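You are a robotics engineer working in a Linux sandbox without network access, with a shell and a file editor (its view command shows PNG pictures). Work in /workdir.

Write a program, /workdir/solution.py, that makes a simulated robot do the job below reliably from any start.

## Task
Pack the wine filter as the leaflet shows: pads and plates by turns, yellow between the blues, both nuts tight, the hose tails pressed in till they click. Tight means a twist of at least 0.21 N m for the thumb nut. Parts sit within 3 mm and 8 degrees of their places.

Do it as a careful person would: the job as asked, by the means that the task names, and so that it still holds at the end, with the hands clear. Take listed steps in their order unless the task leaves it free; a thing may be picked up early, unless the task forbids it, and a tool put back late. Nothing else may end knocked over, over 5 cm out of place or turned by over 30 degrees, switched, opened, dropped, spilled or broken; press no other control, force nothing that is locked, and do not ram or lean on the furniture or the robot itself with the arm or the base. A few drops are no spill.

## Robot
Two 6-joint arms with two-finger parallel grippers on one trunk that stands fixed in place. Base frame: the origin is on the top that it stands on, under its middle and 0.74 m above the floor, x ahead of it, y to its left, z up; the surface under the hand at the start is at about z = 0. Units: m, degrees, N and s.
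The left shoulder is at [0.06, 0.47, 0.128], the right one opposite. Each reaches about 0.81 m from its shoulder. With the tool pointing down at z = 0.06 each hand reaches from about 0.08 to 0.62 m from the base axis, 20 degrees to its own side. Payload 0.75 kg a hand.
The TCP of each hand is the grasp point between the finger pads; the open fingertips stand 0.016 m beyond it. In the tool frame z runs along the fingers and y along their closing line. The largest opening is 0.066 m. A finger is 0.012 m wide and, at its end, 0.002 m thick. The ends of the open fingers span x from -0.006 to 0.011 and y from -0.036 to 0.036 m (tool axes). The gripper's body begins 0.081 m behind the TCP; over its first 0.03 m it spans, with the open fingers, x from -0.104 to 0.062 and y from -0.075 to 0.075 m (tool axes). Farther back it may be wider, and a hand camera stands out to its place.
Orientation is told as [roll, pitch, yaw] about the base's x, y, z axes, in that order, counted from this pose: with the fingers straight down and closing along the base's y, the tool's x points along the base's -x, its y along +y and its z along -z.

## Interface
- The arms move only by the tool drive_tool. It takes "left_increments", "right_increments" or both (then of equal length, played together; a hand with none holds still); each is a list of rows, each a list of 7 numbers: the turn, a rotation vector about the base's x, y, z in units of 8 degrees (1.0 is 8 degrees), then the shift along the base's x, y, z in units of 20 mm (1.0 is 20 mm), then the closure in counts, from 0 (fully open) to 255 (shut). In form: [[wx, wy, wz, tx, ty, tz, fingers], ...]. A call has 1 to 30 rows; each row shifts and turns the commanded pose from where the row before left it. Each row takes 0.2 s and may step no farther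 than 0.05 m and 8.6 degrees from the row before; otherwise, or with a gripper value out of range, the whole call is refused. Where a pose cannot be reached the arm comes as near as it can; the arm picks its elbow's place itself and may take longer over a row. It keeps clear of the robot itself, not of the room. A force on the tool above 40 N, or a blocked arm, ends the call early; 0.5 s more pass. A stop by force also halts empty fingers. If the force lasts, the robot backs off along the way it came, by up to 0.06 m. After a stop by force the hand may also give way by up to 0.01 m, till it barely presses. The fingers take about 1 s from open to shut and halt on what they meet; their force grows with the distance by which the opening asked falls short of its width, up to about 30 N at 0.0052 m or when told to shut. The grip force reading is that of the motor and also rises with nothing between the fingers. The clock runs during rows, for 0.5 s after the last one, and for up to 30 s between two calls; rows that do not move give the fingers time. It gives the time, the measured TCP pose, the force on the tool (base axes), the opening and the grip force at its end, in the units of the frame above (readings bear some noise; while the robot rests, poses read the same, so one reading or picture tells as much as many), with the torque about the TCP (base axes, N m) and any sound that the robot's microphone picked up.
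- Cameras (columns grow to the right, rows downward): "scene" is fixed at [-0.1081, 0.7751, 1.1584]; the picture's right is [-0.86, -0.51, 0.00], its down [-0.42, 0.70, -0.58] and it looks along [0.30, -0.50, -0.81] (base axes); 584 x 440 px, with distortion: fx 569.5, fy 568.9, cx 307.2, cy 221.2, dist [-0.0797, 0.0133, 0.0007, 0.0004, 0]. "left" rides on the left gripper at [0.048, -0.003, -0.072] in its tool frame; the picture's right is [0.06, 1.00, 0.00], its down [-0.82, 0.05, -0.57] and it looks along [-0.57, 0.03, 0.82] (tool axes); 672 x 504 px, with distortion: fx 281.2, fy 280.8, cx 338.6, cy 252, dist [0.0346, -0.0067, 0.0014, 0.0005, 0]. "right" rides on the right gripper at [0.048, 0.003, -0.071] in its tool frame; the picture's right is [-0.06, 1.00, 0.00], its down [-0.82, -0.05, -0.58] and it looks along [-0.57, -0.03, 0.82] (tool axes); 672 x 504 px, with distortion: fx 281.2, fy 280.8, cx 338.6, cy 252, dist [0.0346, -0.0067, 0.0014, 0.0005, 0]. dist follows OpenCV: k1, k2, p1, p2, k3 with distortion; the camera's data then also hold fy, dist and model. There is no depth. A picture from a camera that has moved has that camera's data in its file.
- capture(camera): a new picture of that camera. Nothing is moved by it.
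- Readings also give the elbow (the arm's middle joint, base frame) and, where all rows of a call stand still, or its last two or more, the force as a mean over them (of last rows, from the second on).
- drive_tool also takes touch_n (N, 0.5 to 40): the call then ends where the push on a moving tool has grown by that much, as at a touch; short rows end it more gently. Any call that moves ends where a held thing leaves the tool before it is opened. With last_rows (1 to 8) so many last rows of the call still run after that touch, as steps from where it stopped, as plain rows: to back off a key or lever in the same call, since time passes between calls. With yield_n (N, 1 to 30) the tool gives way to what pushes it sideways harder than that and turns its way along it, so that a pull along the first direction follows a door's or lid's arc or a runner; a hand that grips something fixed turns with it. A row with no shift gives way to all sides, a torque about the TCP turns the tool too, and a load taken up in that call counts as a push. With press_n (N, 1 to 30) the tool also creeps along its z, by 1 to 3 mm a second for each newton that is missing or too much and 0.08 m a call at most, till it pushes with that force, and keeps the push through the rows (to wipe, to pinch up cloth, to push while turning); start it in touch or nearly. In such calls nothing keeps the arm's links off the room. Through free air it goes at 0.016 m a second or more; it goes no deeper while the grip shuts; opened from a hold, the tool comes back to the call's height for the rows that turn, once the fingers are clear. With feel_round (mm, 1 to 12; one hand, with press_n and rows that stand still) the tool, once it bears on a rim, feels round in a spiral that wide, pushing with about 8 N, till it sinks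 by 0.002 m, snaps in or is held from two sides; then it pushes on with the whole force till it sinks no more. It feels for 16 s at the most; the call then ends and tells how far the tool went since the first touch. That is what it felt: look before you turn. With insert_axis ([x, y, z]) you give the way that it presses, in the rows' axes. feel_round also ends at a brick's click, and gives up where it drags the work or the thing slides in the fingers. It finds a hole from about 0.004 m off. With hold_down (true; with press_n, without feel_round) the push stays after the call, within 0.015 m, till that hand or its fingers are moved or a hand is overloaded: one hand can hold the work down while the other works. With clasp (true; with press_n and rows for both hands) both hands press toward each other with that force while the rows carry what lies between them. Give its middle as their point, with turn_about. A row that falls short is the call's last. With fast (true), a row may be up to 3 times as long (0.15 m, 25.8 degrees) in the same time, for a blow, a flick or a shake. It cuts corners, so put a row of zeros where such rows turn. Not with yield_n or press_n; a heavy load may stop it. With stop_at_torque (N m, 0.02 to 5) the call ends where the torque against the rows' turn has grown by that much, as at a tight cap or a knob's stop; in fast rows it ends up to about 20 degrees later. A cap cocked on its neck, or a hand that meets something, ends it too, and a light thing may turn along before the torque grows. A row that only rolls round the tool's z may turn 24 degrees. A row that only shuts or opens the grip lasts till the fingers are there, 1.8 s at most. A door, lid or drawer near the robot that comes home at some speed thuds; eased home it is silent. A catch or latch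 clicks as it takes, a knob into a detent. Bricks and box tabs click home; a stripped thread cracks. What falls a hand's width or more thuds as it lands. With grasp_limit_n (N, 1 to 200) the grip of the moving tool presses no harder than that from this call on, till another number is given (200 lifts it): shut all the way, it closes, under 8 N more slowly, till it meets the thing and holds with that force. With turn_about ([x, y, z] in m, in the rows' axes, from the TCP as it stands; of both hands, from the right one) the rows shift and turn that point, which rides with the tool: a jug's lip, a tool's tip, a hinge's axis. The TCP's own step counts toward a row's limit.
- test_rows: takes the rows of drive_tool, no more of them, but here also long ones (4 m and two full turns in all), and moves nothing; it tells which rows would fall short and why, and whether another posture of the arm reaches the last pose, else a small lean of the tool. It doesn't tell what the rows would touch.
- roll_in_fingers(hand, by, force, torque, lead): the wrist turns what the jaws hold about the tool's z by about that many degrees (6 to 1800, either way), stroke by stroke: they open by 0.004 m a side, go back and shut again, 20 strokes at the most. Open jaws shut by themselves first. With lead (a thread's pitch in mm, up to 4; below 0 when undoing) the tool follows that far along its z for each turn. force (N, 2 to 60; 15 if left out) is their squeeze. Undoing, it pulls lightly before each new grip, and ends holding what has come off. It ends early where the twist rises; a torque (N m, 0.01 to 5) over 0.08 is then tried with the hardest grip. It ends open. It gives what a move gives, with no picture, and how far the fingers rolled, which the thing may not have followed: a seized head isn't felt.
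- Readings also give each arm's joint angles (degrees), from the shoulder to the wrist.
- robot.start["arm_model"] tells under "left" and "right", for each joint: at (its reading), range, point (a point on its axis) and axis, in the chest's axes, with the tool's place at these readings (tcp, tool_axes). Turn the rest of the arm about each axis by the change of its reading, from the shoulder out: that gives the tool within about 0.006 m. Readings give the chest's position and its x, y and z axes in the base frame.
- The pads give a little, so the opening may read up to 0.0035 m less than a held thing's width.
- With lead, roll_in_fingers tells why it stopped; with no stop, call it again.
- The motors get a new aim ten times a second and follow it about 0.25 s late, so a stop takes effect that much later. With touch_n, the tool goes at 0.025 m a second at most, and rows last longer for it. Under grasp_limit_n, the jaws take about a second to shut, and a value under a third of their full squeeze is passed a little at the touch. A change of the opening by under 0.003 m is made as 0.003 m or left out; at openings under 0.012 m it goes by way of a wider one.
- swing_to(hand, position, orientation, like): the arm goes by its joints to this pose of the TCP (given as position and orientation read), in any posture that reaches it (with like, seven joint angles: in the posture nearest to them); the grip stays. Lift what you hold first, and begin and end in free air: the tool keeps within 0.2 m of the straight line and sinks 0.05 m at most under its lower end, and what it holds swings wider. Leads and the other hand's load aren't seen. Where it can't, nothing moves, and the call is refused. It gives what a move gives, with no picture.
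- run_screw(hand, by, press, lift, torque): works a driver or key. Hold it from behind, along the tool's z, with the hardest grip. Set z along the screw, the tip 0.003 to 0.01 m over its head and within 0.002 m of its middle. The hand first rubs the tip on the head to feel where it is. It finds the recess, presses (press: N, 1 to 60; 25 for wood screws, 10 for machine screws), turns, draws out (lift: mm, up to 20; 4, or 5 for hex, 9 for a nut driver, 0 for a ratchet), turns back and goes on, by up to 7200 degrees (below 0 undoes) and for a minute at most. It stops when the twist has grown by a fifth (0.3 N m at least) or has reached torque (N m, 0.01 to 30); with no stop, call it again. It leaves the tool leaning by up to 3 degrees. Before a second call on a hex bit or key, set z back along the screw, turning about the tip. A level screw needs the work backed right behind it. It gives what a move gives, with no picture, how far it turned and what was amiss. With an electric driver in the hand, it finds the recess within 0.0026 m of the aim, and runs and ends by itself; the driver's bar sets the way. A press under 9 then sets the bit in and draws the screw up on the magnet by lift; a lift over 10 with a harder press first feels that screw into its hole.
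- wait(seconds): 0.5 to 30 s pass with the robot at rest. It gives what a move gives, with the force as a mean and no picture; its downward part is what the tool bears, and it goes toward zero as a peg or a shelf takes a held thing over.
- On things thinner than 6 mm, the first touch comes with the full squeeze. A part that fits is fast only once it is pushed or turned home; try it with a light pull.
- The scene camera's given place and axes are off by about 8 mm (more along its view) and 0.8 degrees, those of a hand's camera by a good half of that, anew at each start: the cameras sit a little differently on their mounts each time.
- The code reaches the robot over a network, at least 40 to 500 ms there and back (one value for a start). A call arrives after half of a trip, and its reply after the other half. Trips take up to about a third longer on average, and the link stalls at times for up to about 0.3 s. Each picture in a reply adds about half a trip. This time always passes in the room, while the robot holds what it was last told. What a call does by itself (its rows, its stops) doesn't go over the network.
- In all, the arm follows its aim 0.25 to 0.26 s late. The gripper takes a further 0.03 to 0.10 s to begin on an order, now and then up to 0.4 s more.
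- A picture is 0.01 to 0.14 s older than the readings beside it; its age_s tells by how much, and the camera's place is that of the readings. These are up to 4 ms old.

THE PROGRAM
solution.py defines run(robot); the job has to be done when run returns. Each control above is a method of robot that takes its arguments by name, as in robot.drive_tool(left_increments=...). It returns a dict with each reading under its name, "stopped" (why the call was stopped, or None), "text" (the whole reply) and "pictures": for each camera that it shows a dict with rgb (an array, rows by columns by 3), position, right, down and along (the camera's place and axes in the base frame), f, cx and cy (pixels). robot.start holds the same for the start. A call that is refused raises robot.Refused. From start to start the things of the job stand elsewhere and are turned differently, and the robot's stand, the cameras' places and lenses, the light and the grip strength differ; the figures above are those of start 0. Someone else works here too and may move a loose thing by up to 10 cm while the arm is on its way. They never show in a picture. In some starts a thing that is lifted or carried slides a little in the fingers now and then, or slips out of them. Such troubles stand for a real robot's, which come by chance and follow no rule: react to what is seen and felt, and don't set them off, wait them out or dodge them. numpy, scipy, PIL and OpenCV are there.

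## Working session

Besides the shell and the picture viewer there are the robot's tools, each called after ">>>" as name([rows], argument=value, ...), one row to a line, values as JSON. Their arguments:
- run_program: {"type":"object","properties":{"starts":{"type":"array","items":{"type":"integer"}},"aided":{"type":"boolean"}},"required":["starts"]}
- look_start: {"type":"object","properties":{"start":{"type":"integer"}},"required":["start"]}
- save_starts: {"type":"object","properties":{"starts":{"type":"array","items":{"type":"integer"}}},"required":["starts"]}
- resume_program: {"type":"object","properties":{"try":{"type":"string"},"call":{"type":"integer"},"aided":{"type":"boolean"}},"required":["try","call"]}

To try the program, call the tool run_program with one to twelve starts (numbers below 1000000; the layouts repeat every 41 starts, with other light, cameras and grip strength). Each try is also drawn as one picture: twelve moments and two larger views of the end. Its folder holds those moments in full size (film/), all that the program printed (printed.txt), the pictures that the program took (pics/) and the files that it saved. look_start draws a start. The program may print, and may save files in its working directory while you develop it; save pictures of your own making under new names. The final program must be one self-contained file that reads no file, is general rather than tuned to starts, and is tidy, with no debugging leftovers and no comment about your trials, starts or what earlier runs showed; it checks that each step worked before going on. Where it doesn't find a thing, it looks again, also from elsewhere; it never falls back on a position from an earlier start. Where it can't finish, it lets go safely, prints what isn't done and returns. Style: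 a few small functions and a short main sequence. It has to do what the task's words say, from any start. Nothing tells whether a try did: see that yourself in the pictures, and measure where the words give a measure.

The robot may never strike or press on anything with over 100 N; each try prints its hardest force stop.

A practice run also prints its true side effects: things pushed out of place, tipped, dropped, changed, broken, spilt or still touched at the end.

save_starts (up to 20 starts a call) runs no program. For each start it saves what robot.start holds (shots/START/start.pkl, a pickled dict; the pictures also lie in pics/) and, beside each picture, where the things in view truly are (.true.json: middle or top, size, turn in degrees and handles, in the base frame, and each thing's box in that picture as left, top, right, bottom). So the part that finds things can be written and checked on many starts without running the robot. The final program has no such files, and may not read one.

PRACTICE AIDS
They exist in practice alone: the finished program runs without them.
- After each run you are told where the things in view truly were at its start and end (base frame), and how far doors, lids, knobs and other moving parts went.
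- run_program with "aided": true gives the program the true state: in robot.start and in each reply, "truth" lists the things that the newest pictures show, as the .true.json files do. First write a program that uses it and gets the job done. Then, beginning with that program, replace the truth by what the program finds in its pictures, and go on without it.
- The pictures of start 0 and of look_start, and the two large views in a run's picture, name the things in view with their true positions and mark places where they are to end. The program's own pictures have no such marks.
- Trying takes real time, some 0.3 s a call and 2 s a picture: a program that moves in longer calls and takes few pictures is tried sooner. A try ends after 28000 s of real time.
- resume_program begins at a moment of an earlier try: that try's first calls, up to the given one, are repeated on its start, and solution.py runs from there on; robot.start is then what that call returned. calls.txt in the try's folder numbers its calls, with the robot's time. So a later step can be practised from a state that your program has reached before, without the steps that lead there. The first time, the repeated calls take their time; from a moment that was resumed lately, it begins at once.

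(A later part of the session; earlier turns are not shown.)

View /workdir/runs/043_start40/film.png

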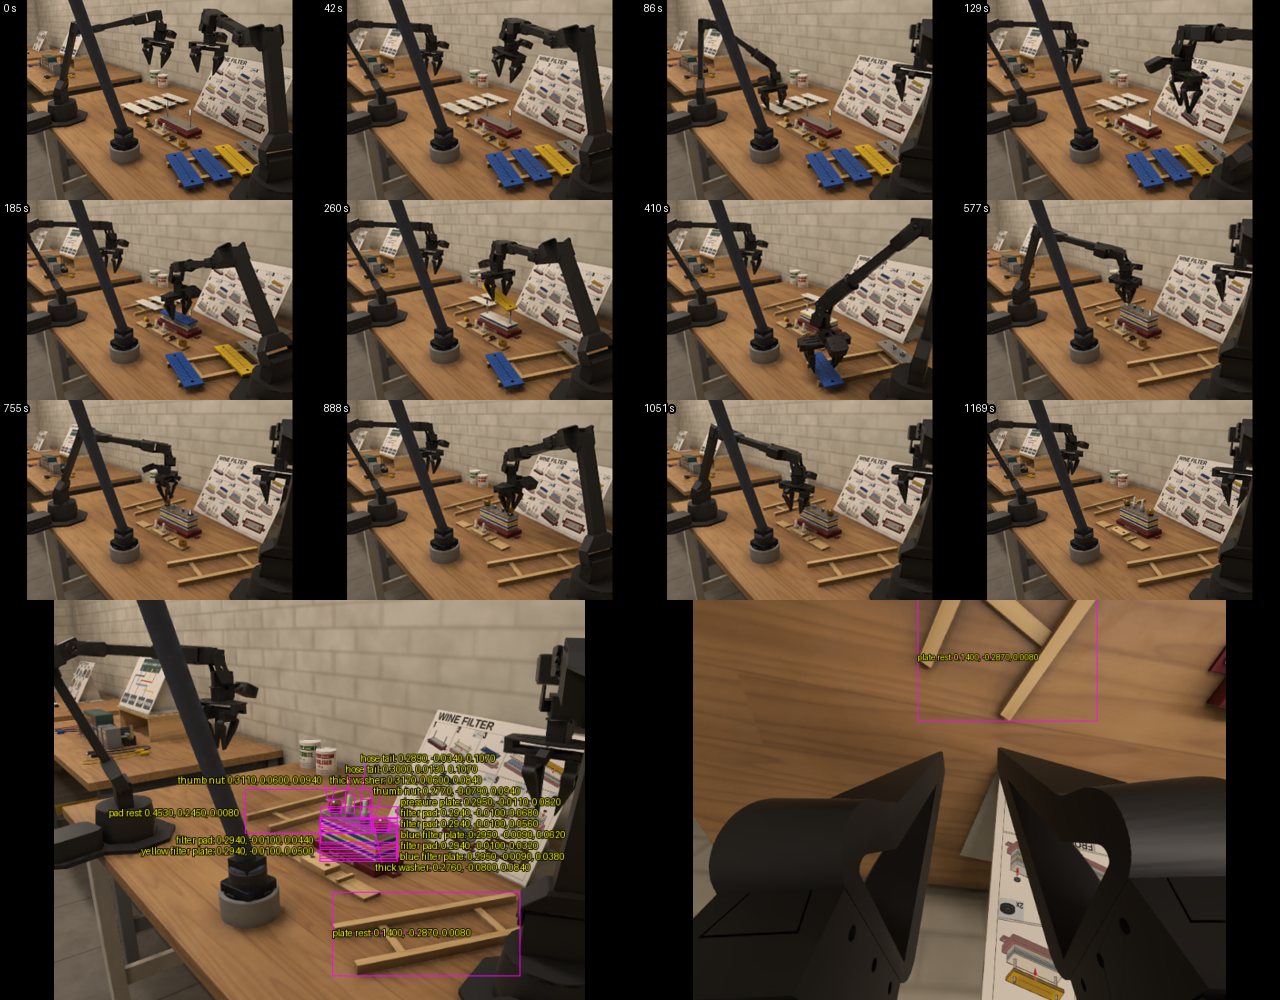

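View /workdir/tmp/ends043.png

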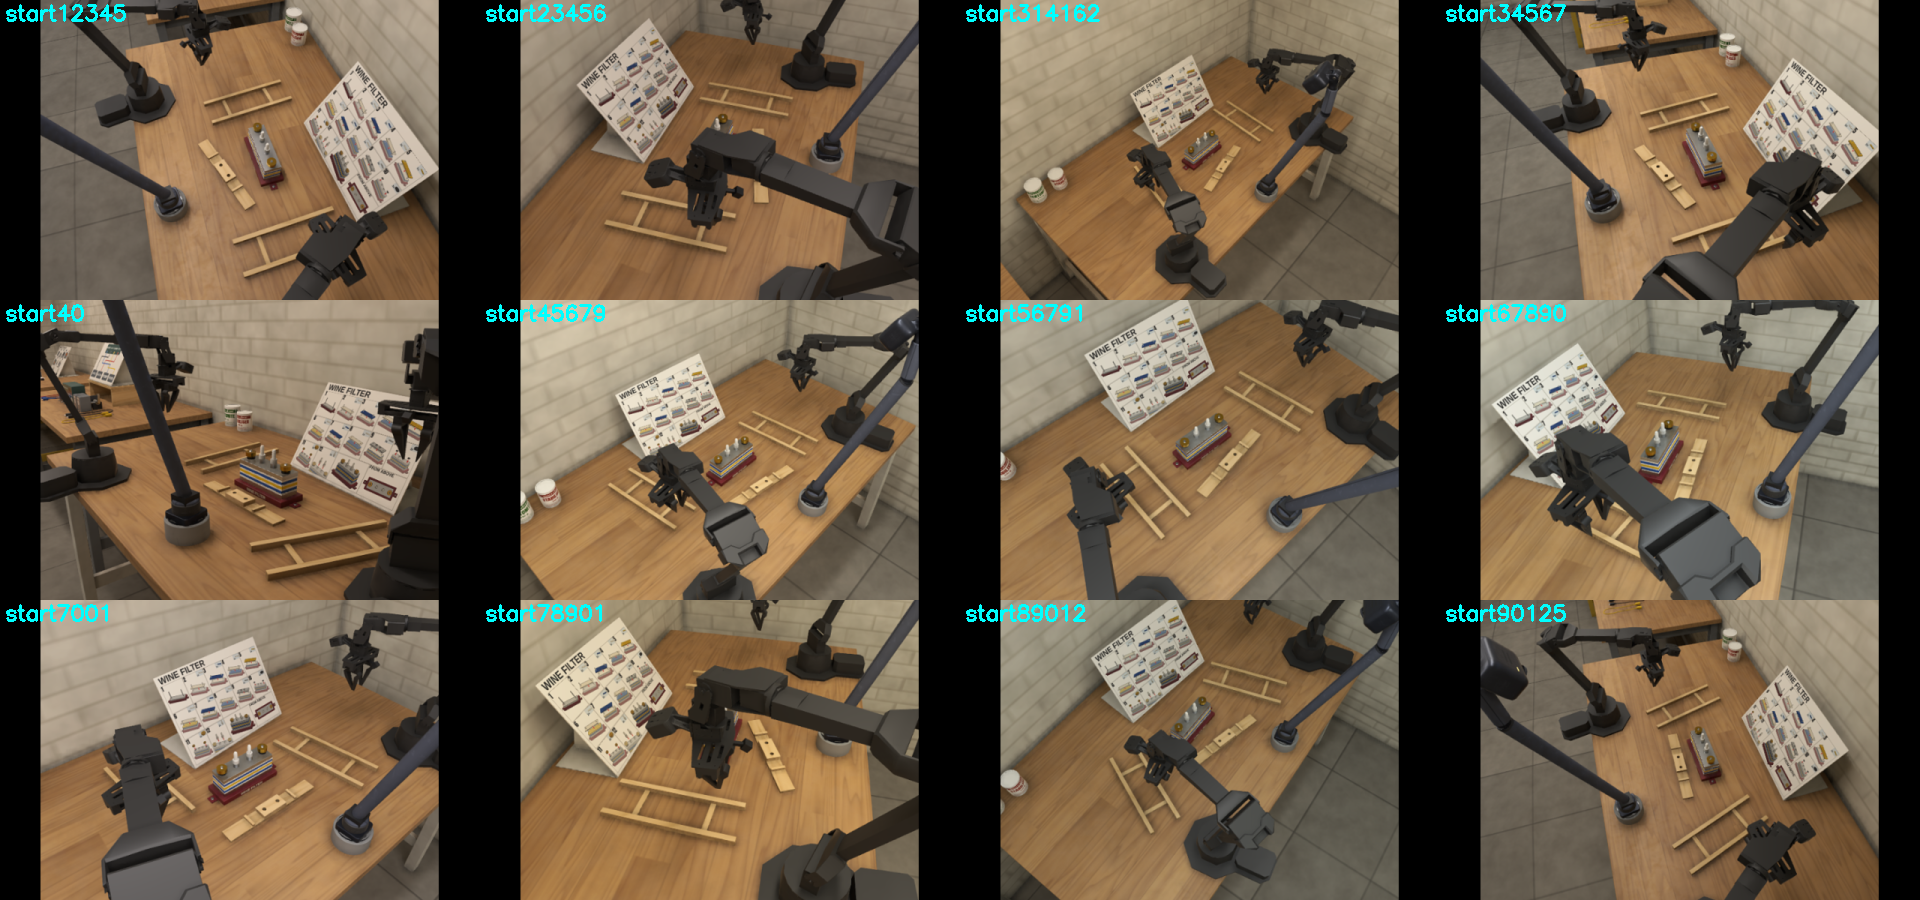

